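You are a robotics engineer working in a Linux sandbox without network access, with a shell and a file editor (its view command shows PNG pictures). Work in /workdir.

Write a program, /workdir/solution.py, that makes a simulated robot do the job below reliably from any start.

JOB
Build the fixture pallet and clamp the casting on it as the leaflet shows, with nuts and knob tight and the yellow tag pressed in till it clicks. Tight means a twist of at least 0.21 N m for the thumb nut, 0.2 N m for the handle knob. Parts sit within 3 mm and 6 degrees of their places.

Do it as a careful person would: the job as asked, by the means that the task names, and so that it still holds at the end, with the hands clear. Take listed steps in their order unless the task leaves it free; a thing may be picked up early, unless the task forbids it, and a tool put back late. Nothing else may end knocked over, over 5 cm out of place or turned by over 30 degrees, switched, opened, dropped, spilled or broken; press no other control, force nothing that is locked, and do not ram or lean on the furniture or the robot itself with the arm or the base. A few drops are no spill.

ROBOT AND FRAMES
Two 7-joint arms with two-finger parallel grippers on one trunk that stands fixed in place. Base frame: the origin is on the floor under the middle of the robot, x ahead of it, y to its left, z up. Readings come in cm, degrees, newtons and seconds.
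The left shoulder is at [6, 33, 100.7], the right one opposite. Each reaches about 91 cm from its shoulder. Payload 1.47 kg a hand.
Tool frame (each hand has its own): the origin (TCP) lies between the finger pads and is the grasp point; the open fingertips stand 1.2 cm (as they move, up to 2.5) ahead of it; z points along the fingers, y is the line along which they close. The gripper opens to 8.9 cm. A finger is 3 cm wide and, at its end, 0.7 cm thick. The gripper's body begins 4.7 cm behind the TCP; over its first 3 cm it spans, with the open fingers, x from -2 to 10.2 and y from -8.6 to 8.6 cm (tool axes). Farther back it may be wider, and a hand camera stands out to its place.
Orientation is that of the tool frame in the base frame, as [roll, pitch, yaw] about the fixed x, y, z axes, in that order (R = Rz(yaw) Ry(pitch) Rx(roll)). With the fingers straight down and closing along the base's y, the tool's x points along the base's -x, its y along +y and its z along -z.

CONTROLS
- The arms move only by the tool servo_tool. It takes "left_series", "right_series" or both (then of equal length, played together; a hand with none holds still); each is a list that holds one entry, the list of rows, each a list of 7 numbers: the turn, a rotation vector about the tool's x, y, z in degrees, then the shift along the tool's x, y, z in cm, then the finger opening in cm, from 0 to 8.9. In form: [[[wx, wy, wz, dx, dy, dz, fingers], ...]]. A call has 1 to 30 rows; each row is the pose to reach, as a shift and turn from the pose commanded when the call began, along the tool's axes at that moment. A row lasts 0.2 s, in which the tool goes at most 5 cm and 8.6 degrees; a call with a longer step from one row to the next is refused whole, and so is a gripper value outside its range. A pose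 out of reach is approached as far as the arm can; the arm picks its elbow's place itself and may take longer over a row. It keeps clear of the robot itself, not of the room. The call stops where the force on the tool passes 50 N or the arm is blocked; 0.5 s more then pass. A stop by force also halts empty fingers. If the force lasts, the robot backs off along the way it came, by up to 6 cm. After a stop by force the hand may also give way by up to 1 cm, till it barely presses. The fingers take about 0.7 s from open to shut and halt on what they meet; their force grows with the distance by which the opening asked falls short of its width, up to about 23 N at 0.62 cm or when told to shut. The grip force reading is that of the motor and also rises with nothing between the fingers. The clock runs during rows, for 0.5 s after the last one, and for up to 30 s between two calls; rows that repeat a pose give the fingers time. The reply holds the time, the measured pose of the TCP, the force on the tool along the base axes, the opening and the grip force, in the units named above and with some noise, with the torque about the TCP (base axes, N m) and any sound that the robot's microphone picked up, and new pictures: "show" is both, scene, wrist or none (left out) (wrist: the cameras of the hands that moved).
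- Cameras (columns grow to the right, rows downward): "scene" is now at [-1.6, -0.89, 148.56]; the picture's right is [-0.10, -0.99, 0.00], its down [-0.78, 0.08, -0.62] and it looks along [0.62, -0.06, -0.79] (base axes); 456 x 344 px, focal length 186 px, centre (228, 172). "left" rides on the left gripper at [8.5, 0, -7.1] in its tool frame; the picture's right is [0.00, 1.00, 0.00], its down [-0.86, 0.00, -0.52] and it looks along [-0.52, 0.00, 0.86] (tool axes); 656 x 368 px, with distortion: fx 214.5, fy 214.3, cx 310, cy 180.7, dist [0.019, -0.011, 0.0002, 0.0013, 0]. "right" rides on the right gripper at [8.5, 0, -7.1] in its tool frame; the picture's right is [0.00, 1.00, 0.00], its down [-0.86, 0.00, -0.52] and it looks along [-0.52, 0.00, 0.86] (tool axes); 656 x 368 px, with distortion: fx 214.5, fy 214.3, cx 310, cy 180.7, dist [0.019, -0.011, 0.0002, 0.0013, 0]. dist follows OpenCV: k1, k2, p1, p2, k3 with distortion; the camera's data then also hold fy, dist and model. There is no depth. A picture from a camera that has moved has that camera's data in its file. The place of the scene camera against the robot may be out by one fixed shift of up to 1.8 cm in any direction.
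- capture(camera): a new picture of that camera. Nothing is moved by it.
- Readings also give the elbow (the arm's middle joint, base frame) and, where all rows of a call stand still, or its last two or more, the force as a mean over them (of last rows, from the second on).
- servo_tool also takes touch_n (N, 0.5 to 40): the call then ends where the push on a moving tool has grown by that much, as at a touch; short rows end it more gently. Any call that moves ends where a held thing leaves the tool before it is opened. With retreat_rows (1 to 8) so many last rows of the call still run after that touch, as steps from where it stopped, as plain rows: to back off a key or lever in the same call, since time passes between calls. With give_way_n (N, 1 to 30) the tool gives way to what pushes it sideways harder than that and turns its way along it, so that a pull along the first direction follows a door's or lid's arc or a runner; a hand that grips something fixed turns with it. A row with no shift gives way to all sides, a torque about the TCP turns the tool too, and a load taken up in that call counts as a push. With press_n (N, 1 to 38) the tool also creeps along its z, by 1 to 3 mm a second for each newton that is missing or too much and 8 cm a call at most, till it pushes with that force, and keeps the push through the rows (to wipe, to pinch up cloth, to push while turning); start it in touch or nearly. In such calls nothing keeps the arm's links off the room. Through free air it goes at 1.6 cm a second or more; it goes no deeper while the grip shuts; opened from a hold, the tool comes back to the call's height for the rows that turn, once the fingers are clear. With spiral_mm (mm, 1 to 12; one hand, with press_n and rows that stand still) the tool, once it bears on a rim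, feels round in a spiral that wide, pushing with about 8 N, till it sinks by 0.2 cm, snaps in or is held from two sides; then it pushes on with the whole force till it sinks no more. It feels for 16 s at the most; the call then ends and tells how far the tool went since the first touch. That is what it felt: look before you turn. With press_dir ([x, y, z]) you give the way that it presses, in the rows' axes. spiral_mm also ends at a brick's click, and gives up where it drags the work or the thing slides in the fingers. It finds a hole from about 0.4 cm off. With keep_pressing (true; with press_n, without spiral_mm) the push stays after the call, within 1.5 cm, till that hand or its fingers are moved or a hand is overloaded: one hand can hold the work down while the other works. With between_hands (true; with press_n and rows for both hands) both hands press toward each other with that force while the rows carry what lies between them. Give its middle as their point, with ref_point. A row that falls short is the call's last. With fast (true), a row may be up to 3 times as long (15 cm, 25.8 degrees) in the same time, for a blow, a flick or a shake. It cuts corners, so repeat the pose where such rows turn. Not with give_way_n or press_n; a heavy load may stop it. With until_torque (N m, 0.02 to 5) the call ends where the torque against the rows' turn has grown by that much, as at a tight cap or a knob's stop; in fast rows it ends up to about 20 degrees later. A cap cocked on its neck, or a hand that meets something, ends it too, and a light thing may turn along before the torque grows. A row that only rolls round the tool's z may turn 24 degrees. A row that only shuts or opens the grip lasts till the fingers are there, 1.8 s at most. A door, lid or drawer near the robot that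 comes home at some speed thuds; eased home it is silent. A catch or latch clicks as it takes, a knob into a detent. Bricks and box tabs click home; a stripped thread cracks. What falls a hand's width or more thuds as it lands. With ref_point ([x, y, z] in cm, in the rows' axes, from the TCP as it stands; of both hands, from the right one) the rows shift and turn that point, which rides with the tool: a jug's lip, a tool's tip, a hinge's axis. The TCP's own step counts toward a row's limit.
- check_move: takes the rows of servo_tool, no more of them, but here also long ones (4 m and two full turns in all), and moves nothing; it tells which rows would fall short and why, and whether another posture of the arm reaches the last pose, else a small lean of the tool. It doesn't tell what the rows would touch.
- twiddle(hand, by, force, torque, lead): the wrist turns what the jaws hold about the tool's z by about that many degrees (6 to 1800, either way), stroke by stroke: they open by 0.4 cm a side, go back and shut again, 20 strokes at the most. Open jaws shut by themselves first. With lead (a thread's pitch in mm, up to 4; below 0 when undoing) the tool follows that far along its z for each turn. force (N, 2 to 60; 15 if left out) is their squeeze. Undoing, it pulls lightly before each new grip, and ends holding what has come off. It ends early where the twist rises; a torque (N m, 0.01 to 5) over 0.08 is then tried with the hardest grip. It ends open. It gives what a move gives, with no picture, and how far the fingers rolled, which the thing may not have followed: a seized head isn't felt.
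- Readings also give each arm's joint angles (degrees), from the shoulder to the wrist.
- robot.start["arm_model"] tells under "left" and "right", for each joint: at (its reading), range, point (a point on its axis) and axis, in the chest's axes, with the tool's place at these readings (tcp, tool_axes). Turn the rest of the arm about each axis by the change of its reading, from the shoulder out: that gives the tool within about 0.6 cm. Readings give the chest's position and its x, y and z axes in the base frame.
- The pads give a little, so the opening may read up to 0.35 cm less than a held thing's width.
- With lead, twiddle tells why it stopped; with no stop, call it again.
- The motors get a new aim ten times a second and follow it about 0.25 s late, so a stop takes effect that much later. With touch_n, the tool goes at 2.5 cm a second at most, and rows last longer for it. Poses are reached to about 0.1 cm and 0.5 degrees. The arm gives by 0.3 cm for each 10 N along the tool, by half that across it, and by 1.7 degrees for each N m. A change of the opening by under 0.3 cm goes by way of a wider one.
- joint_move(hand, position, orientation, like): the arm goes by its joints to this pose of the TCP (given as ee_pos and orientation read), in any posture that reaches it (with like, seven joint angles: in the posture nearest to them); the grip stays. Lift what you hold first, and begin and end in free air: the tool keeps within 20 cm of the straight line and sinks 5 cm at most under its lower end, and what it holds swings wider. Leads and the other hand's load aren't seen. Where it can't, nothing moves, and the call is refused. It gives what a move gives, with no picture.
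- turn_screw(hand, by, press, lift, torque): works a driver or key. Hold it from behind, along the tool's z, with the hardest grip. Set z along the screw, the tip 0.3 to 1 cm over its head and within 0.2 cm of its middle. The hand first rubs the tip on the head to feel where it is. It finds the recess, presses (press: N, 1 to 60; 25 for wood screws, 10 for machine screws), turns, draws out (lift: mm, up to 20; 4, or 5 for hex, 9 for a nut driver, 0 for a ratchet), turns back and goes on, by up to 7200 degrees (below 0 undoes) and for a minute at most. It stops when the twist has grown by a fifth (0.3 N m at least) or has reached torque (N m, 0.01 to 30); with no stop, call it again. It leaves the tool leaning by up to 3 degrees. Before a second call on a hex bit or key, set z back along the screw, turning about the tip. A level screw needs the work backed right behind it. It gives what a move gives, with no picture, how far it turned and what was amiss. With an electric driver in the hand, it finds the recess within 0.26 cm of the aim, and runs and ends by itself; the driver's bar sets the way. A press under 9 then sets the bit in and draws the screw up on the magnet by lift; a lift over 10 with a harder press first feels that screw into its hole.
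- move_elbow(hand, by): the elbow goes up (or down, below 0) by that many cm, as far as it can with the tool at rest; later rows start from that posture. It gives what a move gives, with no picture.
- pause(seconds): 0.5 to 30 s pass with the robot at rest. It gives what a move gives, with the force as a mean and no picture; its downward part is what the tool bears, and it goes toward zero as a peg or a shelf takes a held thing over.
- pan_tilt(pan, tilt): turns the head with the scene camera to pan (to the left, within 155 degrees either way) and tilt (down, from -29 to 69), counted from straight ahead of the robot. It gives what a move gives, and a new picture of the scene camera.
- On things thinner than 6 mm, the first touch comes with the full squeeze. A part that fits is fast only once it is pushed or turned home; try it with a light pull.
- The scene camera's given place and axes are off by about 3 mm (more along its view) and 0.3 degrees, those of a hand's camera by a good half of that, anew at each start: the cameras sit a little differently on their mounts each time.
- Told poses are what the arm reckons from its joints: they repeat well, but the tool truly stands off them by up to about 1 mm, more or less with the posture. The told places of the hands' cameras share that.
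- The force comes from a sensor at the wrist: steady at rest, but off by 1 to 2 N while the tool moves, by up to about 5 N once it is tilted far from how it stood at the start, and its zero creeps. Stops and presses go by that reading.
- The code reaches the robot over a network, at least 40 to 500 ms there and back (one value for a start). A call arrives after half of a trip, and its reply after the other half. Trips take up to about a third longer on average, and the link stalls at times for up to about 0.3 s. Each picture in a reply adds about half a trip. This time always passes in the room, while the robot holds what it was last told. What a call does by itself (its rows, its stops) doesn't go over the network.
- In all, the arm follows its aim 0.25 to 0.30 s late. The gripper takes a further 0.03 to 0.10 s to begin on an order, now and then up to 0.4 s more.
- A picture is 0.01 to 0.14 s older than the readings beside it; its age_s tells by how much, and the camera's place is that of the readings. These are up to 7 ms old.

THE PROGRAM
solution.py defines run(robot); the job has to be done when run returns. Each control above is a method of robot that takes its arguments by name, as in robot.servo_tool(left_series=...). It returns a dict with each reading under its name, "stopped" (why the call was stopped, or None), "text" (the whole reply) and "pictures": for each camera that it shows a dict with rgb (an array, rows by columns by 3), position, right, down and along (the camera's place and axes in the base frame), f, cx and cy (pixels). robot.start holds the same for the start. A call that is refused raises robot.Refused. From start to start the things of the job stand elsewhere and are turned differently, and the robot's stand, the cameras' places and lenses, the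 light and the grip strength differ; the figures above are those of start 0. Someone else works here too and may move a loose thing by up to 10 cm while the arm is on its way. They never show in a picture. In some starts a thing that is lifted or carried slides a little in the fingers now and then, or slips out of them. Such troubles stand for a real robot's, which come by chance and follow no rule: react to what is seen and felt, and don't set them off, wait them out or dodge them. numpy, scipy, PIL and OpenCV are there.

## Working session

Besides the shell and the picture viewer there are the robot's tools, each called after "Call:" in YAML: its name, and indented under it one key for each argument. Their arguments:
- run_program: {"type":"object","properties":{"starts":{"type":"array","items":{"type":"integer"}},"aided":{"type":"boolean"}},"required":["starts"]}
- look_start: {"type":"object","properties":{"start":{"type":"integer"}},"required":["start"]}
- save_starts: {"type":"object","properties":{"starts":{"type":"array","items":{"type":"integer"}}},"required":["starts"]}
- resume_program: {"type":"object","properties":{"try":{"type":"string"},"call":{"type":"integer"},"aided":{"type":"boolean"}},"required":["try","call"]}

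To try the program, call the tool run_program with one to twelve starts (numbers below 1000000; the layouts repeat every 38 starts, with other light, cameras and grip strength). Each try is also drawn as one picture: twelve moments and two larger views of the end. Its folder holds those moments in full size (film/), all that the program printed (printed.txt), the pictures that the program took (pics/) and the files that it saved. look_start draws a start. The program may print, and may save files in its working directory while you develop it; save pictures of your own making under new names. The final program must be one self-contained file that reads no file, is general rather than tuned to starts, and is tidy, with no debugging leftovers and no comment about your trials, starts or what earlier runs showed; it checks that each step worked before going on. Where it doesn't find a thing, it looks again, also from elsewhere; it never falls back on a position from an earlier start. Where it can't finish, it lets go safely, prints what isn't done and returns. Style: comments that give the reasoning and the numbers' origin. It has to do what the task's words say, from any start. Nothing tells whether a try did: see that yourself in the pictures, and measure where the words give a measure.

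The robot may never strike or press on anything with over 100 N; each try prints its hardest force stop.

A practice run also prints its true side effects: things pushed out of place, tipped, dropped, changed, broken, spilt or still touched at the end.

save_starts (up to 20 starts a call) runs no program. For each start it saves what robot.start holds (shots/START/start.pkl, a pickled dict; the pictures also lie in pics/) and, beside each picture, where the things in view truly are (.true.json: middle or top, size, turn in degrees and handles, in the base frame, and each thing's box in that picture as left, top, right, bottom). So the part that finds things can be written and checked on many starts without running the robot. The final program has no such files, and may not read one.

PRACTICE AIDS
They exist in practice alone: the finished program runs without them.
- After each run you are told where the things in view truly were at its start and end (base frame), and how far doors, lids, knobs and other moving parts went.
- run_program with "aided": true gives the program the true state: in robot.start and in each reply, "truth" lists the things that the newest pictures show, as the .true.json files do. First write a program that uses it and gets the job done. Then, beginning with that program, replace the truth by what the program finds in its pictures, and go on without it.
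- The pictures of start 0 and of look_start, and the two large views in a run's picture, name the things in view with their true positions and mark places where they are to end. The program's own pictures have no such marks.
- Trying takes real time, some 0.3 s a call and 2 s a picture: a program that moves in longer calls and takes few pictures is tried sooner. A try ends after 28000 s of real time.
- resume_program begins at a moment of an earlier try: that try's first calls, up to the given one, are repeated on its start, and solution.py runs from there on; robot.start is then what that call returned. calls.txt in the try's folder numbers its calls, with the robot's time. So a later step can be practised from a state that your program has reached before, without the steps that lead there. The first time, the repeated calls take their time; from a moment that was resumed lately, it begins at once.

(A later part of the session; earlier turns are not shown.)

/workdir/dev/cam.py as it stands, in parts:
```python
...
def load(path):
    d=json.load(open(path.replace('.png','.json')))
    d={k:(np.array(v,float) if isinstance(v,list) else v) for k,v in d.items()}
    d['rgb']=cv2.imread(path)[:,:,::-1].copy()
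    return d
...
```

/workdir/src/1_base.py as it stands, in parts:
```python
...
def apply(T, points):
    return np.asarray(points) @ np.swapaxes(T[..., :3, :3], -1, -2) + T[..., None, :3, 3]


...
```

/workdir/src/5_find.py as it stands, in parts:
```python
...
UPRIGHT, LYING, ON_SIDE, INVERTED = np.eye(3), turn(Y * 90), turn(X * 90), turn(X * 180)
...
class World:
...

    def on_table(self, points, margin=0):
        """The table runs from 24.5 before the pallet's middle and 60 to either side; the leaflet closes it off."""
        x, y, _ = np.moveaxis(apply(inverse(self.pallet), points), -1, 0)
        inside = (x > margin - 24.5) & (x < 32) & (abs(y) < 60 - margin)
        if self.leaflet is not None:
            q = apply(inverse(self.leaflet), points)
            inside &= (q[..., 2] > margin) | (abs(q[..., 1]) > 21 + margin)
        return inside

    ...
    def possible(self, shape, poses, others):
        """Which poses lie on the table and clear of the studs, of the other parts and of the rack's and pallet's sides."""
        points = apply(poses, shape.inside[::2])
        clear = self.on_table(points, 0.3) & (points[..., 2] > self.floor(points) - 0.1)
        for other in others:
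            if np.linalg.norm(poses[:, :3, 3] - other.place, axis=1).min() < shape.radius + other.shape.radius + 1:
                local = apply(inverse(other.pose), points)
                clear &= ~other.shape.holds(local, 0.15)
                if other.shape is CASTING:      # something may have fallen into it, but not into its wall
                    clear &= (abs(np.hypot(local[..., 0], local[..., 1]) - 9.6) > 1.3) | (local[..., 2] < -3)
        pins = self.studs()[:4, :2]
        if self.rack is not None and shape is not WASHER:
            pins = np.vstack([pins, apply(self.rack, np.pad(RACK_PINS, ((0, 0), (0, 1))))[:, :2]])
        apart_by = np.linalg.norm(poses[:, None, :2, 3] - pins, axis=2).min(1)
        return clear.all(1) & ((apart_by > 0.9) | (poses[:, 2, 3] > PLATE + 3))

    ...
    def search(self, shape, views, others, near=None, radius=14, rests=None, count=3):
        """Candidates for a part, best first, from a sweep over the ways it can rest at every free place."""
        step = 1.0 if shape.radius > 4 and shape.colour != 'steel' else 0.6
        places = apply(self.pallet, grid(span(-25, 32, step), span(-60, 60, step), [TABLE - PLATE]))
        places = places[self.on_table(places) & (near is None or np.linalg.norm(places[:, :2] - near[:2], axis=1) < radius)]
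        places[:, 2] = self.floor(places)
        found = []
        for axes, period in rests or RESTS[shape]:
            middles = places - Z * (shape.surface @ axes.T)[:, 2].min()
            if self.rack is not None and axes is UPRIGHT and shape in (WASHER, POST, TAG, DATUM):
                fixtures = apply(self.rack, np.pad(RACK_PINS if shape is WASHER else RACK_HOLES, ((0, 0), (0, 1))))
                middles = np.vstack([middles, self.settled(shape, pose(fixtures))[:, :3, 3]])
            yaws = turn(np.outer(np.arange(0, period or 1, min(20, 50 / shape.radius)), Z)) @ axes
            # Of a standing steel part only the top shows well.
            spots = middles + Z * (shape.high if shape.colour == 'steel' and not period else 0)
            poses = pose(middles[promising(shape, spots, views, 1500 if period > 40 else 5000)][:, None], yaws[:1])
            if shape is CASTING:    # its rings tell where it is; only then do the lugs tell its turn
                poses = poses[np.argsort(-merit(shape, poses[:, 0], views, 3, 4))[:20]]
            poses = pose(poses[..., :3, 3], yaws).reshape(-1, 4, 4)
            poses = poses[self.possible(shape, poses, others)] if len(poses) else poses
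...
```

```bash
cd /workdir; echo $PYTHONPATH; time OPENBLAS_NUM_THREADS=1 python dev/t8.py
```

```text
_start1 10s ting:93, llar:97, nger:73,63@90, eeve:42@90?,27@90?, sher:94,39?, ball:65, lock:87, knob:54?, igot:91, post:79,74,61,46, tag:73?,  nut:86,70,NONE,
   MISSED clamp sleeve [66.0, -32.0, 80.1] 0
   MISSED clamp washer [42.5, -32.0, 76.6] 0
   MISSED clamp sleeve [66.0, -39.0, 80.1] 0
   MISSED thumb nut [46.4, -31.3, 76.4] 0
start11 13s ting:94, llar:87@90, nger:76,68, eeve:33@90?,26?, sher:95,90, ball:62, lock:85, knob:51?, igot:85, post:68,66,71@90,NONE, tag:75?,  nut:79,73,68,
   MISSED rest post [72.4, -41.0, 75.1] 91
   MISSED clamp sleeve [74.2, -26.5, 80.1] 0
   MISSED clamp sleeve [74.3, -33.5, 80.1] 0
start12 14s ting:77, llar:95, nger:76,66, eeve:30?,25?, sher:91,90, ball:67, lock:83, knob:53?, igot:79, post:79,78,62,32@90?, tag:71?,  nut:74,54@46,38@90,
   MISSED rest post [60.9, -45.3, 77.3] 0
   MISSED clamp sleeve [66.0, -27.0, 80.1] 0
   MISSED clamp sleeve [66.0, -34.0, 80.1] 0
start21 12s ting:94, llar:87, nger:77,68, eeve:31@90?,28?, sher:87,84, ball:54, lock:82, knob:35?, igot:70, post:50,47,49@90?,32?, tag:66?,  nut:76?,75,69,
   MISSED rest post [68.8, -4.2, 75.1] 91
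   MISSED rest post [30.6, -5.5, 77.3] 0
   MISSED clamp sleeve [61.0, -22.0, 80.1] 0
   MISSED clamp sleeve [61.0, -29.0, 80.1] 0
start22 15s ting:88, llar:97, nger:74,72, eeve:28@90?,25?, sher:87,84, ball:51, lock:68, knob:20@90?, igot:74, post:75,71,26?,26@180?, tag:61@34?,  nut:68,66?,41@90,
   MISSED rest post [60.2, -36.5, 75.1] 91
   MISSED rest post [74.8, 2.4, 77.3] 0
   MISSED clamp sleeve [66.0, -22.0, 80.1] 0
   MISSED clamp sleeve [66.0, -29.0, 80.1] 0
start24 11s ting:84, llar:67@91, nger:78,75, eeve:28?,27@90?, sher:87,85, ball:61, lock:70, knob:52?, igot:83, post:68,64,26@180?,24@180?, tag:75?,  nut:80,68?,64,
   MISSED rest post [37.9, 0.5, 75.1] 91
   MISSED rest post [44.2, -41.2, 77.3] 0
   MISSED clamp sleeve [58.0, -21.6, 80.1] 0
   MISSED clamp sleeve [57.9, -28.6, 80.1] 0
_start3 13s ting:93, llar:93, nger:73,59@27, eeve:NONE,NONE, sher:91,90, ball:58, lock:79, knob:53?, igot:82, post:65,60,59,40, tag:75?,  nut:67,65,43@90?,
   MISSED clamp sleeve [66.0, -22.0, 80.1] 0
   MISSED clamp sleeve [66.0, -29.0, 80.1] 0
start33 13s ting:103, llar:79, nger:64@6,54, eeve:39@90?,NONE, sher:73,71, ball:54, lock:64, knob:49?, igot:78, post:56,49,48,48, tag:80?,  nut:66,58,NONE,
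   MISSED clamp sleeve [66.0, -22.0, 80.1] 0
   MISSED clamp sleeve [66.0, -29.0, 80.1] 0
   MISSED thumb nut [67.1, -33.6, 74.8] 0
_start4 12s ting:96, llar:90, nger:72,67, eeve:27?,25@90?, sher:86,86, ball:58, lock:78, knob:46, igot:85, post:62,62,54,52, tag:78?,  nut:76,51,33@63,
   MISSED clamp sleeve [71.0, -22.0, 80.1] 0
   MISSED clamp sleeve [71.0, -29.0, 80.1] 0
_start6 8s ting:87, llar:92, nger:77,67, eeve:NONE,NONE, sher:90,89, ball:61, lock:79, knob:56?, igot:86, post:70,68,60,57, tag:69?,  nut:75,68,60?,
   MISSED clamp sleeve [76.0, -22.0, 80.1] 0
   MISSED clamp sleeve [76.0, -29.0, 80.1] 0
_start8 15s ting:85, llar:69@89, nger:68,64, eeve:43?,26@90?, sher:87,37?, ball:69, lock:71, knob:47?, igot:79, post:74,60,49,40@90, tag:79?,  nut:89,65,52,
   MISSED clamp sleeve [66.0, -32.0, 80.1] 0
   MISSED clamp sleeve [66.0, -39.0, 80.1] 0
   MISSED clamp washer [42.5, -39.0, 76.6] 0
_start9 10s ting:86, llar:78@90, nger:64,59@28, eeve:36@90?,35@90?, sher:97,94, ball:62, lock:82, knob:51?, igot:74, post:79,79,63,53, tag:72?,  nut:85,77,74?,
   MISSED clamp sleeve [71.0, -27.0, 80.1] 0
   MISSED clamp sleeve [71.0, -34.0, 80.1] 0
_start0 12s ting:93, llar:111, nger:78,77, eeve:37?,29?, sher:97,81, ball:76, lock:78, knob:44?, igot:85, post:69,65,51,34@180?, tag:82?,  nut:58!32,48@90,44@64,
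   MISSED rest post [40.5, -29.5, 77.3] 0
   MISSED clamp sleeve [71.0, -37.0, 80.1] 0
   MISSED clamp sleeve [71.0, -44.0, 80.1] 0
start23 16s ting:108, llar:100, nger:80,74@154, eeve:32@90?,25?, sher:97,88, ball:33?, lock:79, knob:46?, igot:80, post:79,62,54@90,32@180?, tag:82?,  nut:85,67,56@9?,
   MISSED rest post [76.6, -23.6, 75.1] 91
   MISSED datum ball [68.8, -2.6, 76.7] 0
   MISSED clamp sleeve [61.0, -27.0, 80.1] 0
   MISSED clamp sleeve [61.0, -34.0, 80.1] 0
start32 14s ting:77, llar:91, nger:71,49, eeve:36?,26?, sher:92,80, ball:56, lock:76, knob:49?, igot:69, post:51,46,31@180?,28?, tag:86?,  nut:76?,73?,43@57,
   MISSED rest post [30.2, -35.4, 77.3] 0
   MISSED rest post [31.1, -40.2, 77.3] 0
   MISSED clamp sleeve [56.0, -22.0, 80.1] 0
   MISSED clamp sleeve [56.0, -29.0, 80.1] 0
_start5 10s ting:87, llar:87, nger:86,71, eeve:45@90?,39@90?, sher:99,82, ball:54, lock:66, knob:45?, igot:71, post:78,76,61@90,NONE, tag:80?,  nut:80,59,53,
   MISSED rest post [68.0, -46.6, 75.1] 91
   MISSED clamp sleeve [76.0, -32.0, 80.1] 0
   MISSED clamp sleeve [76.0, -39.0, 80.1] 0
real	1m45.855s
user	3m11.403s
sys	0m11.167s
```

```bash
cd /workdir; python - <<'E'
p='src/5_find.py'; s=open(p).read()
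s=s.replace("""            if self.rack is not None and axes is UPRIGHT and shape in (WASHER, POST, TAG, DATUM):
                fixtures = apply(self.rack, np.pad(RACK_PINS if shape is WASHER else RACK_HOLES, ((0, 0), (0, 1))))
""","""            if self.rack is not None and axes is UPRIGHT and shape in (WASHER, SLEEVE, POST, TAG, DATUM):
                fixtures = self.on_rack(RACK_PINS if shape in (WASHER, SLEEVE) else RACK_HOLES)
""")
s=s.replace("""        if self.rack is not None and shape is not WASHER:
            pins = np.vstack([pins, apply(self.rack, np.pad(RACK_PINS, ((0, 0), (0, 1))))[:, :2]])
""","""        if self.rack is not None and shape not in (WASHER, SLEEVE):
            pins = np.vstack([pins, self.on_rack(RACK_PINS)[:, :2]])
""")
s=s.replace("""    def on_table(self, points""","""    def on_rack(self, places):
        return apply(self.rack, np.pad(places, ((0, 0), (0, 1))))

    def on_table(self, points""")
open(p,'w').write(s)
E
time OPENBLAS_NUM_THREADS=1 python dev/t8.py
```

```text
_start1 9s ting:93, llar:97, nger:73,63@90, eeve:80,70, sher:94,90, ball:65, lock:87, knob:54?, igot:91, post:79,74,61,46, tag:73?,  nut:86,79,70,
start11 11s ting:94, llar:87@90, nger:76,68, eeve:87,72, sher:95,90, ball:62, lock:85, knob:51?, igot:85, post:77,66,71@90,47@90, tag:75?,  nut:79,73,68,
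start12 9s ting:80, llar:95, nger:76,66, eeve:81,71, sher:91,90, ball:67, lock:83, knob:53?, igot:79, post:79,78,71,62, tag:71?,  nut:74,54@46,38@90,
start21 11s ting:93, llar:87, nger:77,68, eeve:67,60, sher:87,84, ball:54, lock:82, knob:35?, igot:70, post:63,50,47,49@90?, tag:66?,  nut:76?,75,69,
   MISSED rest post [68.8, -4.2, 75.1] 91
start22 10s ting:87, llar:95, nger:74,72, eeve:60,49, sher:87,84, ball:51, lock:68, knob:55?, igot:74, post:75,71,48,39@90?, tag:63?,  nut:68,65?,41@90,
   MISSED rest post [60.2, -36.5, 75.1] 91
start24 10s ting:84, llar:67@91, nger:78,75, eeve:76,73, sher:87,85, ball:61, lock:70, knob:52?, igot:83, post:75,68,64,39@90, tag:75?,  nut:80,68?,64,
_start3 10s ting:93, llar:93, nger:73,59@157, eeve:77,67, sher:91,90, ball:58, lock:79, knob:53?, igot:82, post:65,60,59,40, tag:75?,  nut:67,65,43@90?,
start33 11s ting:103, llar:79, nger:64@175,54, eeve:61,51, sher:73,71, ball:54, lock:64, knob:49?, igot:78, post:56,52,48,48, tag:80?,  nut:69@9!0,66,58,
_start4 11s ting:96, llar:90, nger:72,67, eeve:68,58, sher:86,86, ball:58, lock:78, knob:46, igot:85, post:62,62,54,51, tag:77?,  nut:76,70,33@63,
_start6 6s ting:87, llar:92, nger:77,67, eeve:83,67, sher:90,89, ball:61, lock:79, knob:56?, igot:86, post:70,68,60,57, tag:69?,  nut:75,68,60?,
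_start8 13s ting:85, llar:69@89, nger:68,64, eeve:77,70, sher:91,87, ball:69, lock:71, knob:47?, igot:79, post:74,60,49,40@90, tag:79?,  nut:89,73,52,
_start9 7s ting:86, llar:78@90, nger:64,59@152, eeve:85,76, sher:97,94, ball:62, lock:82, knob:51?, igot:74, post:79,79,63,53, tag:72?,  nut:85,77,74?,
_start0 8s ting:95, llar:111, nger:78,77, eeve:91,80, sher:97,81, ball:76, lock:78, knob:44?, igot:85, post:82,69,65,51, tag:82?,  nut:58!32,48@90,44@64,
start23 11s ting:108, llar:100, nger:80,74@26, eeve:90,84, sher:97,88, ball:68, lock:79, knob:46?, igot:79, post:79,62,59@90,54@90, tag:82?,  nut:85,84?,67,
start32 8s ting:77, llar:91, nger:69,49, eeve:77,69, sher:92,81, ball:56, lock:76, knob:49?, igot:69, post:71,70,51,46, tag:86?,  nut:76?,73?,43@57,
_start5 11s ting:83, llar:87, nger:86,71, eeve:79,77, sher:99,82, ball:54, lock:66, knob:45?, igot:71, post:78,76,61@90,47@90, tag:80?,  nut:80,59,53,
real	1m27.651s
user	2m34.189s
sys	0m6.845s
```

View /workdir/pics/a.png

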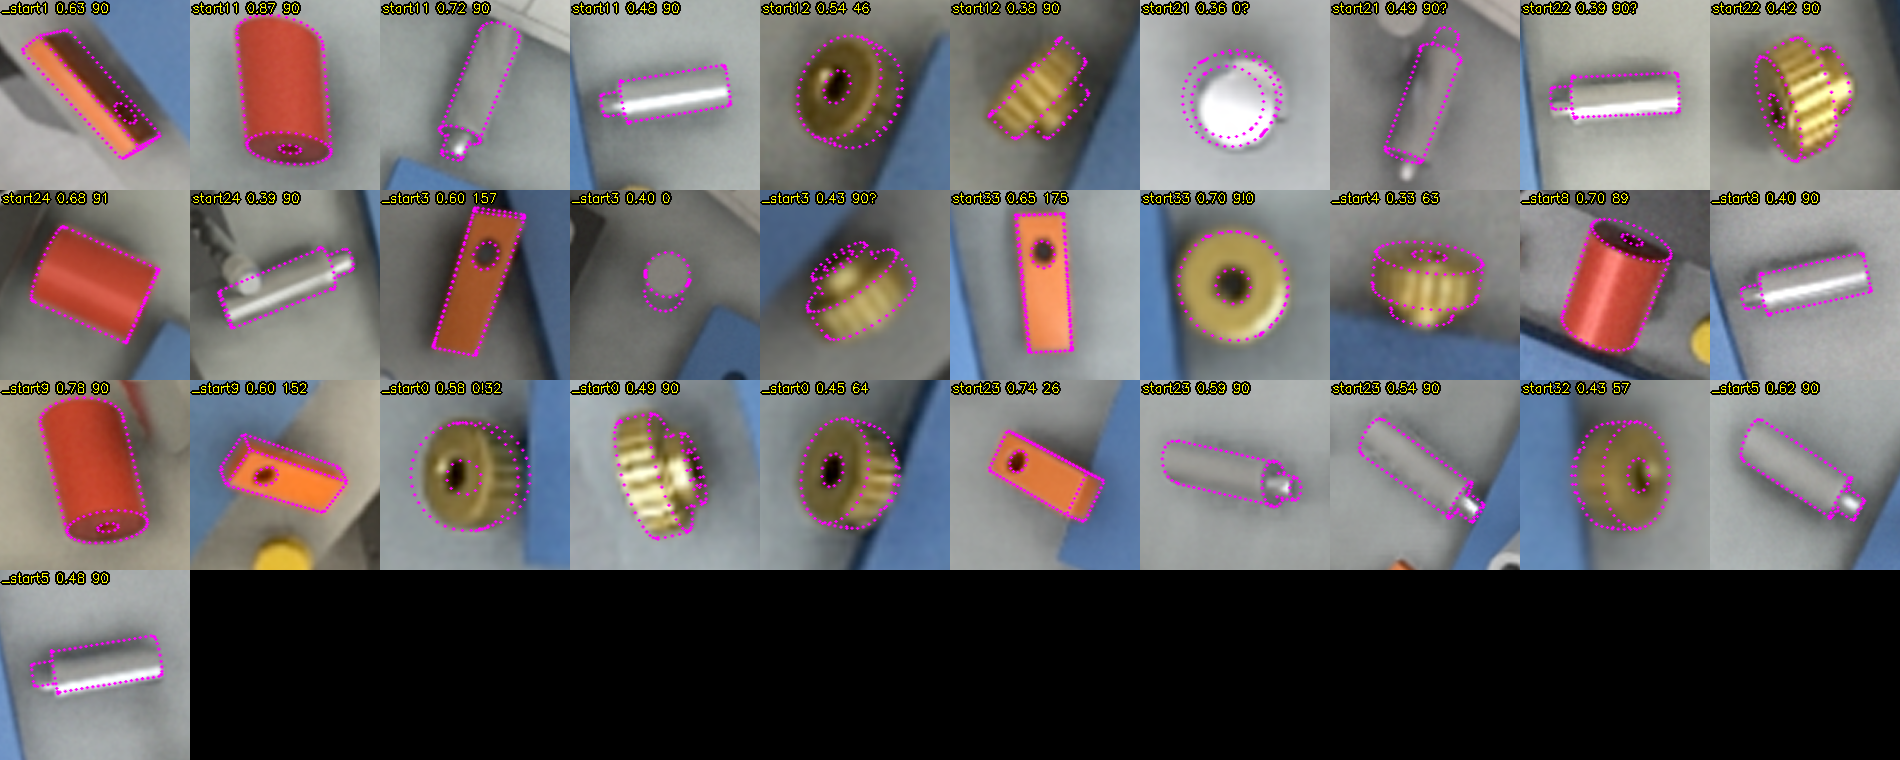

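```bash
cd /workdir; python - <<'E'
import pickle,numpy as np
np.set_printoptions(precision=2,suppress=True)
for r in ('011_start21','011_start22'):
    for n,T,m,l in pickle.load(open(f'runs/{r}/found.pkl','rb')):
        if n=='rest post': print(r,T[:3,3],T[:3,2],round(m,2))
    for x in pickle.load(open(f'runs/{r}/truth.pkl','rb')):
        if x['name']=='rest post' and x['tilt']>5: print(x)
E
```

```text
011_start21 [30.65 -5.39 77.3 ] [0. 0. 1.] 0.64
011_start21 [ 70.21 -20.77  77.3 ] [0. 0. 1.] 0.51
011_start21 [70.69 -0.65 77.3 ] [0. 0. 1.] 0.47
011_start21 [70.06 -3.48 74.95] [-0.99 -0.16  0.  ] 0.49
{'name': 'rest post', 'centre': [68.8, -4.2, 75.1], 'size': [2.3, 2.3, 6.6], 'yaw': -74.0, 'tilt': 91, 'foot_top_z': [73.7, 76.5]}
011_start22 [ 37.48 -37.7   77.3 ] [0. 0. 1.] 0.76
011_start22 [ 48.1  -39.81  77.3 ] [0. 0. 1.] 0.71
011_start22 [74.87  2.34 77.3 ] [0. 0. 1.] 0.48
011_start22 [ 60.78 -36.34  74.94] [-0.05 -1.    0.  ] 0.39
{'name': 'rest post', 'centre': [60.2, -36.5, 75.1], 'size': [2.3, 2.3, 6.6], 'yaw': -180.0, 'tilt': 91, 'foot_top_z': [73.7, 76.5]}
```

```bash
cd /workdir; python - <<'E'
import pickle,glob
s=pickle.load(open('shots/0/start.pkl','rb')) if glob.glob('shots/0/start.pkl') else pickle.load(open(glob.glob('shots/*/start.pkl')[0],'rb'))
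print(s.keys())
for side in ('left','right'):
    m=s['arm_model'][side]
    print(m if not isinstance(m,dict) else {k:v for k,v in m.items()})
E
cat dev/exp.py; ls runs; cat runs/010_start14/printed.txt | cut -c1-260 | head -70
```

```text
dict_keys(['stopped', 'text', 'time_s', 'left_ee_pos', 'left_orientation', 'left_force', 'left_torque', 'left_finger_gap', 'left_grip_force', 'left_joint angles', 'left_elbow', 'right_ee_pos', 'right_orientation', 'right_force', 'right_torque', 'right_finger_gap', 'right_grip_force', 'right_joint angles', 'right_elbow', 'chest position', 'chest axes', 'head pan, tilt', 'pictures', 'arm_model'])
{'at': [6.42, 18.57, 30.81, 89.77, -9.75, 74.37, -141.43], 'range': [[-175.0, 175.0], [-116.0, 118.0], [-175.0, 175.0], [-3.0, 181.0], [-175.0, 175.0], [-95.0, 178.0], [-175.0, 175.0]], 'point': [[6.0, 33.0, 0.0], [6.0, 33.0, 0.0], [15.27, 31.96, 27.78], [19.22, 28.81, 26.34], [47.44, 8.0, 24.46], [47.44, 8.0, 24.46], [53.38, 3.26, 14.75]], 'axis': [[0.0, 0.0, -1.0], [0.1118, 0.9937, 0.0], [-0.3164, 0.0356, -0.948], [0.5785, 0.7992, -0.1631], [-0.7531, 0.6001, 0.2697], [0.6232, 0.7821, 0.0], [0.0003, -0.0002, 1.0]], 'slides': [False, False, False, False, False, False, False], 'tcp': [53.38, 3.27, -0.23], 'tool_axes': [[-1.0, -0.0003, 0.0003], [-0.0004, 1.0, 0.0002], [-0.0003, 0.0002, -1.0]]}
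{'at': [-59.38, -41.16, 32.08, 126.28, 20.42, 90.28, 145.92], 'range': [[-175.0, 175.0], [-116.0, 118.0], [-175.0, 175.0], [-3.0, 181.0], [-175.0, 175.0], [-95.0, 178.0], [-175.0, 175.0]], 'point': [[6.0, -33.0, 0.0], [6.0, -33.0, 0.0], [-3.82, -16.4, 22.06], [0.28, -17.87, 24.99], [30.16, -34.77, 32.39], [30.16, -34.77, 32.39], [36.45, -39.03, 22.68]], 'axis': [[0.0, 0.0, 1.0], [0.8605, 0.5094, 0.0], [-0.3353, 0.5664, 0.7528], [0.5255, 0.7757, -0.3495], [0.8287, -0.5596, 0.0042], [0.5596, 0.8287, -0.0007], [-0.001, -0.0002, -1.0]], 'slides': [False, False, False, False, False, False, False], 'tcp': [36.43, -39.03, 7.7], 'tool_axes': [[-1.0, -0.0008, 0.001], [-0.0008, 1.0, -0.0002], [-0.001, -0.0002, -1.0]]}
def tip(g): return 2.5 - 5.5 + np.sqrt(5.5**2 - ((g - 1.7) / 2)**2)
def show(tag, A, r=None):
    print(f'{tag}: t={A.last["time_s"]} p={A.mp} F={A.F} T={A.T} gap={A.gap} grip={A.grip} j7={A.q[6]}', extra(r or A.last).replace("; the commanded pose now lies on the row's line, as far along as the tool got", '')[:420])
def pick(A, xy, yaw, tipz, w, op=None, safe=93):
    R = Rz(yaw) @ DOWN
    A.go([A.p[0], A.p[1], max(A.p[2], safe)])
    A.go([*xy, safe], R, g=op or w + 1.6)
    A.go([*xy, tipz + tip(w) + 2])
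    A.go([*xy, tipz + tip(w)], step=1)
    A.go(g=0); show('grip', A)
    A.go([*xy, safe])
def place(A, xy, yaw, z, w, above=2.0, safe=93, force=8, release=True, **kw):
    """z: TCP height expected at the seat"""
    R = Rz(yaw) @ DOWN
    A.go([A.p[0], A.p[1], max(A.p[2], safe)])
    A.go([*xy, safe], R)
    A.go([*xy, z + above + .5]); show('over', A)
    A.go([*xy, z - .4], step=.3, touch_n=3); show(f'touch (seat {z:.2f})', A)
    A.go(hold=3, press_n=force, **kw); show('press', A)
    if release:
        A.go(g=w + 1.2); A.go([*A.p[:2], safe])
def sidelook(L, R, P):
    R.go(P, Rz(180) @ DOWN)
    c = L.pic(); print('side', R.mp, R.gap); R.pic()
002_start1
004_start0
005_start14
006_start14
007_start14
008_start0
008_start23
008_start32
008_start5
009_start14
010_start14
011_start1
011_start11
011_start12
011_start21
011_start22
011_start24
011_start3
011_start33
011_start4
011_start6
011_start8
011_start9
start: t=252.9 p=[47.97  6.11 88.21] F=[-3.   0.6  3.4] T=[-0.08  0.02 -0.03] gap=2.73 grip=28.0 j7=45.1 
turn: t=254.0 p=[47.96  6.06 88.19] F=[-2.2  1.1  1.8] T=[-0.02  0.08  0.01] gap=2.73 grip=27.8 j7=82.8 
turn: t=255.0 p=[47.92  6.   88.17] F=[-3.9  1.3  3.6] T=[-0.12  0.02  0.02] gap=2.73 grip=28.0 j7=120.6 
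turn: t=256.2 p=[47.88  6.01 88.16] F=[-5.1  0.1  3.1] T=[-0.05  0.03  0.03] gap=2.73 grip=28.1 j7=158.8 
turn: t=260.1 p=[47.89  6.02 88.21] F=[-3.1  1.2  3.7] T=[-0.1   0.07 -0.02] gap=2.73 grip=27.0 j7=-142.9 
twiddle {'by': 720, 'lead': 1.25, 'torque': 0.3} real 109: t=300.2 p=[47.86  6.08 88.01] F=[ 0.1  0.  -0.2] T=[ 0.    0.01 -0.01] gap=4.12 grip=0.0 j7=28.1 fingers rolled: 720.0 | strokes: 5
twiddle {'by': 1800, 'lead': 1.25, 'torque': 0.3} real 156: t=363.6 p=[47.93  6.11 87.67] F=[ 0.4 -0.2 -0.1] T=[ 0.03  0.07 -0.01] gap=4.12 grip=0.2 j7=162.2 fingers rolled: 1040.0 | strokes: 7
down: t=374.2 p=[50.44 51.14 77.29] F=[ 0.  -0.3 -0.1] T=[0.06 0.   0.  ] gap=3.44 grip=0.1 j7=-25.5 
grip: t=375.4 p=[50.35 51.1  77.37] F=[-0.8 -1.3  0.4] T=[-0.45  0.05 -0.04] gap=1.71 grip=28.2 j7=-26.7 
up1: t=377.1 p=[50.4  51.02 78.29] F=[-0.5 -2.4 -0.4] T=[-0.52  0.02 -0.06] gap=1.55 grip=28.1 j7=-26.5 
up6: t=379.4 p=[50.46 51.14 83.36] F=[-0.1 -0.5 -5.1] T=[0.48 0.02 0.01] gap=1.55 grip=27.9 j7=-24.1 
held: t=384.9 p=[50.45 51.14 83.36] F=[-0.1 -0.3 -4.8] T=[0.41 0.02 0.01] gap=1.55 grip=27.9 j7=-24.2 
down: t=397.3 p=[50.44 51.07 77.51] F=[ 0.1 -0.9  2.1] T=[-0.6   0.05  0.11] gap=1.55 grip=28.3 j7=-28.0 
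grip: t=408.1 p=[32.67 37.24 76.74] F=[-0.5  0.1  0.9] T=[0.13 0.06 0.01] gap=4.8 grip=27.5 j7=-81.5 
over: t=415.0 p=[32.81  6.11 83.22] F=[-0.1 -0.3 -2.6] T=[0.05 0.01 0.  ] gap=4.8 grip=28.1 j7=-47.0 
touch (seat 79.55): t=416.7 p=[32.85  6.06 82.21] F=[-0.2 -0.7 -2.6] T=[ 0.1  -0.02 -0.01] gap=4.8 grip=27.9 j7=-46.1 stopped in row 6 (left hand): the force on the tool changed by as much as was asked
press: t=418.1 p=[32.85  5.99 82.19] F=[-3.2  0.5  5.9] T=[ 0.14 -0.11  0.01] gap=4.8 grip=27.9 j7=-45.6 
grip: t=430.4 p=[30.11 51.68 77.7 ] F=[-0.4 -0.7  0.1] T=[ 0.06 -0.01  0.  ] gap=2.67 grip=28.2 j7=-34.5 
over: t=436.8 p=[32.86  5.84 85.07] F=[-2.3  0.   5.7] T=[ 0.08  0.05 -0.01] gap=2.67 grip=27.9 j7=37.0 
touch (seat 83.87): t=437.9 p=[32.85  5.88 85.07] F=[-0.4 -1.3 -0.1] T=[ 0.07  0.   -0.01] gap=2.67 grip=27.9 j7=36.9 stopped in row 2 (left hand): the force on the tool changed by as much as was asked
press: t=439.3 p=[32.85  6.04 85.1 ] F=[-0.9 -0.9  2.6] T=[ 0.05 -0.01 -0.02] gap=2.67 grip=27.5 j7=36.6 
twiddle {'by': 1800, 'lead': 1.25, 'torque': 0.3} real 53: t=459.4 p=[33.03  6.2  84.89] F=[ 0.1 -0.3 -0.3] T=[ 0.04  0.02 -0.01] gap=0.0 grip=22.3 j7=28.1 fingers rolled: 190.0 | strokes: 2 | stopped: the grip shut on nothing
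```

```bash
cd /workdir; cat runs/009_start14/printed.txt | cut -c1-250 | tail -60; ls runs/010_start14 runs/010_start14/film; tail -5 runs/010_start14/calls.txt | cut -c1-300
```

```text
tag [ 30.46 -42.91]
grip: t=20.2 p=[ 35.35 -45.82  80.86] F=[-0.1  0.2  0. ] T=[-0.02 -0.02  0.  ] gap=2.08 grip=28.0 j7=-8.8 
side [ 42.04 -16.11 100.06] 2.08
over: t=34.0 p=[55.47 10.01 85.42] F=[ 0.4 -0.3 -2.3] T=[ 0.05  0.04 -0.01] gap=2.08 grip=27.7 j7=39.3 
touch (seat 82.90): t=36.2 p=[55.43 10.04 83.94] F=[ 0.2  0.2 -0.9] T=[ 0.04 -0.02 -0.01] gap=2.08 grip=28.4 j7=39.3 stopped in row 8 (right hand): the force on the tool changed by as much as was asked
press: t=37.6 p=[55.43 10.05 83.86] F=[-5.9 -4.4  7.1] T=[ 0.47 -0.45  0.06] gap=2.08 grip=28.4 j7=39.1 
SHORT right None [55.5  10.12 92.4 ] [55.43 10.05 93.  ] [43.3 40.5 -3.7 66.4  2.6 73.2 39.6] 
grip: t=47.9 p=[ 44.73 -44.22  81.01] F=[ 0.1  0.  -0.2] T=[0.   0.03 0.  ] gap=2.11 grip=27.8 j7=-18.5 
over: t=54.1 p=[55.62  2.06 85.59] F=[ 0.6 -0.1 -0.2] T=[ 0.03  0.07 -0.01] gap=2.11 grip=27.6 j7=33.4 
touch (seat 82.90): t=56.0 p=[55.62  2.01 84.17] F=[ 0.4  0.4 -0.3] T=[0.   0.02 0.01] gap=2.11 grip=27.4 j7=33.3 stopped in row 6 (right hand): the force on the tool changed by as much as was asked
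press: t=57.4 p=[55.66  2.07 84.17] F=[-1.8 -1.   6. ] T=[-0.07  0.08  0.  ] gap=2.08 grip=27.5 j7=33.4 
SHORT right None [55.61  2.04 92.48] [55.66  2.07 93.  ] [39.2 28.6 -5.1 85.3  2.6 66.  33.9] 
grip: t=68.2 p=[43.51 -5.71 80.97] F=[0.  0.3 0.1] T=[-0.05 -0.05  0.01] gap=2.08 grip=27.9 j7=-52.5 
over: t=74.7 p=[40.89 10.03 85.42] F=[ 0.6 -0.2 -1.4] T=[0.04 0.08 0.  ] gap=2.08 grip=27.8 j7=52.4 
touch (seat 82.90): t=76.7 p=[40.91  9.99 84.17] F=[-0.1  0.3  0. ] T=[-0.03  0.    0.01] gap=2.08 grip=28.3 j7=52.4 stopped in row 7 (right hand): the force on the tool changed by as much as was asked
press: t=78.1 p=[40.93 10.04 84.17] F=[-1.8 -1.9  6.5] T=[-0.16  0.07  0.  ] gap=2.08 grip=27.6 j7=52.5 
SHORT right None [40.94  9.99 92.45] [40.93 10.04 93.  ] [ 46.8  18.2   4.8 100.8  -1.9  61.2  52. ] 
grip: t=88.6 p=[30.32 -6.71 80.93] F=[-0.2  0.5  0.2] T=[-0.02 -0.01  0.  ] gap=2.08 grip=27.8 j7=46.7 
over: t=94.1 p=[40.59  2.29 85.48] F=[-0.3  0.  -1.7] T=[ 0.01 -0.04  0.  ] gap=2.08 grip=27.7 j7=96.7 
touch (seat 82.90): t=96.2 p=[40.56  2.24 83.99] F=[-0.3 -1.6 -1.4] T=[-0.14 -0.01  0.  ] gap=2.08 grip=27.5 j7=97.0 stopped in row 7 (right hand): the force on the tool changed by as much as was asked
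SHORT right stopped in row 4 (right hand): it sank and bears again, or is held from two sides; the commanded pose is now the measured one [40.23  2.84 83.42] [40.56  2.24 83.99] [ 40.6  16.8   5.9 118.4  -2.2  47.6  96.9] the right tool went since th
press: t=106.8 p=[40.23  2.84 83.42] F=[0.6 0.6 0.5] T=[ 0.01 -0.02  0.  ] gap=2.08 grip=27.9 j7=96.9 the right tool went since the first touch: [-0.42, 0.62, -0.51] | stopped in row 4 (right hand): it sank and bears again, or is held from two sides;
grip: t=116.7 p=[ 30.49 -42.92  77.15] F=[ 0.1  0.1 -0.3] T=[-0.01  0.02  0.  ] gap=0.0 grip=22.1 j7=1.3 
side [ 41.99 -16.13  99.93] 0.0
over: t=135.1 p=[37.5  12.2  82.11] F=[-0.5 -0.3 -0.3] T=[ 0.05 -0.06  0.  ] gap=0.0 grip=22.5 j7=95.7 
touch (seat 79.70): t=136.7 p=[37.5  12.24 81.36] F=[-0.1  0.1  0.2] T=[0. 0. 0.] gap=0.0 grip=22.5 j7=95.8 stopped in row 5 (right hand): the force on the tool changed by as much as was asked
press: t=138.2 p=[37.56 12.16 80.22] F=[0. 0. 0.] T=[0.03 0.01 0.01] gap=0.0 grip=22.2 j7=95.7 
press 15: t=139.8 p=[37.61 12.25 79.62] F=[-3.3 -6.3 15.3] T=[-0.16  0.2   0.05] gap=0.0 grip=21.6 j7=95.6 
press 22: t=141.5 p=[37.61 12.25 79.62] F=[ -6.  -10.   22.3] T=[-0.21  0.2   0.05] gap=0.0 grip=21.8 j7=95.6 
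press 30: t=143.1 p=[37.62 12.25 79.61] F=[ -8.3 -13.8  29.9] T=[-0.26  0.29  0.03] gap=0.0 grip=22.0 j7=95.6 
SHORT right None [37.57 12.18 91.38] [37.62 12.25 93.  ] [ 53.7  18.1   1.6 102.7  -0.8  59.1  95.5] 
grip: t=153.4 p=[ 65.39 -17.04  77.97] F=[-0.5  0.7  0.1] T=[-0.08 -0.05  0.  ] gap=1.8 grip=27.8 j7=13.0 
side [ 41.95 -15.98 100.08] 1.8
over: t=170.2 p=[58.6  -0.63 82.45] F=[ 0.1  0.1 -0.7] T=[-0.01  0.03  0.  ] gap=1.8 grip=28.5 j7=-21.8 
touch (seat 80.00): t=173.0 p=[58.52 -0.54 80.09] F=[-0.3 -0.1  0.4] T=[0.01 0.05 0.  ] gap=1.8 grip=27.6 j7=-21.6 stopped in row 10 (right hand): the force on the tool changed by as much as was asked
press: t=174.4 p=[58.54 -0.53 80.09] F=[-3.9 -1.2  7.8] T=[-0.07  0.05 -0.01] gap=1.8 grip=27.7 j7=-21.6 
SHORT right None [58.54 -0.59 92.45] [58.54 -0.53 93.  ] [ 28.6  31.    4.1  81.6  -2.3  67.6 -21.9] 
grip: t=185.0 p=[ 58.11 -42.91  78.82] F=[0.1 0.2 0. ] T=[-0.02  0.    0.01] gap=3.53 grip=27.9 j7=-18.1 
over: t=192.3 p=[48.    5.97 91.43] F=[-0.1  0.  -1.5] T=[ 0.    0.   -0.01] gap=3.53 grip=28.3 j7=44.6 
touch (seat 82.05): t=198.5 p=[48.01  6.04 84.84] F=[-1.   1.  -1.3] T=[-0.03  0.    0.  ] gap=3.53 grip=27.4 j7=45.1 stopped in row 4 (right hand): the force on the tool changed by as much as was asked
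press: t=199.9 p=[48.    6.05 83.54] F=[-1.   2.7 -1.7] T=[ 0.   -0.05  0.  ] gap=3.53 grip=27.6 j7=45.2 
grip: t=209.1 p=[30.86 24.28 78.18] F=[ 0.4 -0.3  1.5] T=[ 0.14 -0.03  0.  ] gap=3.41 grip=28.0 j7=12.8 
over: t=218.0 p=[48.12  5.97 90.52] F=[-0.4 -0.3 -2.8] T=[ 0.06 -0.06  0.  ] gap=3.41 grip=27.7 j7=37.1 
touch (seat 85.95): t=219.8 p=[48.19  5.98 89.57] F=[-0.2 -0.1 -2.4] T=[ 0.03 -0.03  0.  ] gap=3.41 grip=28.1 j7=37.4 stopped in row 6 (left hand): the force on the tool changed by as much as was asked
press: t=221.2 p=[48.18  5.98 89.51] F=[-4.3  2.4  6. ] T=[ 0.15  0.15 -0.01] gap=3.41 grip=28.4 j7=37.5 
SHORT left None [48.15  6.07 94.49] [48.18  5.98 95.  ] [  8.5   7.7  25.4 112.2  -4.1  61.   35.9] 
grip: t=233.4 p=[ 65.74 -22.25  76.8 ] F=[0.  0.3 0.1] T=[-0.03  0.02  0.  ] gap=2.73 grip=27.5 j7=6.6 
side [ 41.99 -15.96 100.  ] 2.73
over: t=249.8 p=[48.02  6.02 89.34] F=[ 0.1  0.2 -0.7] T=[-0.03  0.01 -0.01] gap=2.73 grip=27.6 j7=44.9 
touch (seat 88.27): t=251.5 p=[47.97  6.09 88.22] F=[-0.1  2.3 -0.3] T=[-0.06 -0.03 -0.01] gap=2.73 grip=27.4 j7=45.1 stopped in row 5 (right hand): the force on the tool changed by as much as was asked
press: t=252.9 p=[47.97  6.1  88.22] F=[-3.   0.6  3.4] T=[-0.08  0.02 -0.03] gap=2.73 grip=27.9 j7=45.1 
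runs/010_start14:
calls.txt
film
film.png
pics
printed.txt
solution.py

runs/010_start14/film:
00_0s.png
01_24s.png
02_44s.png
03_67s.png
04_85s.png
05_113s.png
06_138s.png
07_176s.png
08_208s.png
09_260s.png
10_383s.png
11_462s.png
201 439.3 s servo_tool
202 459.4 s twiddle
203 460.7 s servo_tool
204 461.9 s servo_tool
205 462.1 s capture
```

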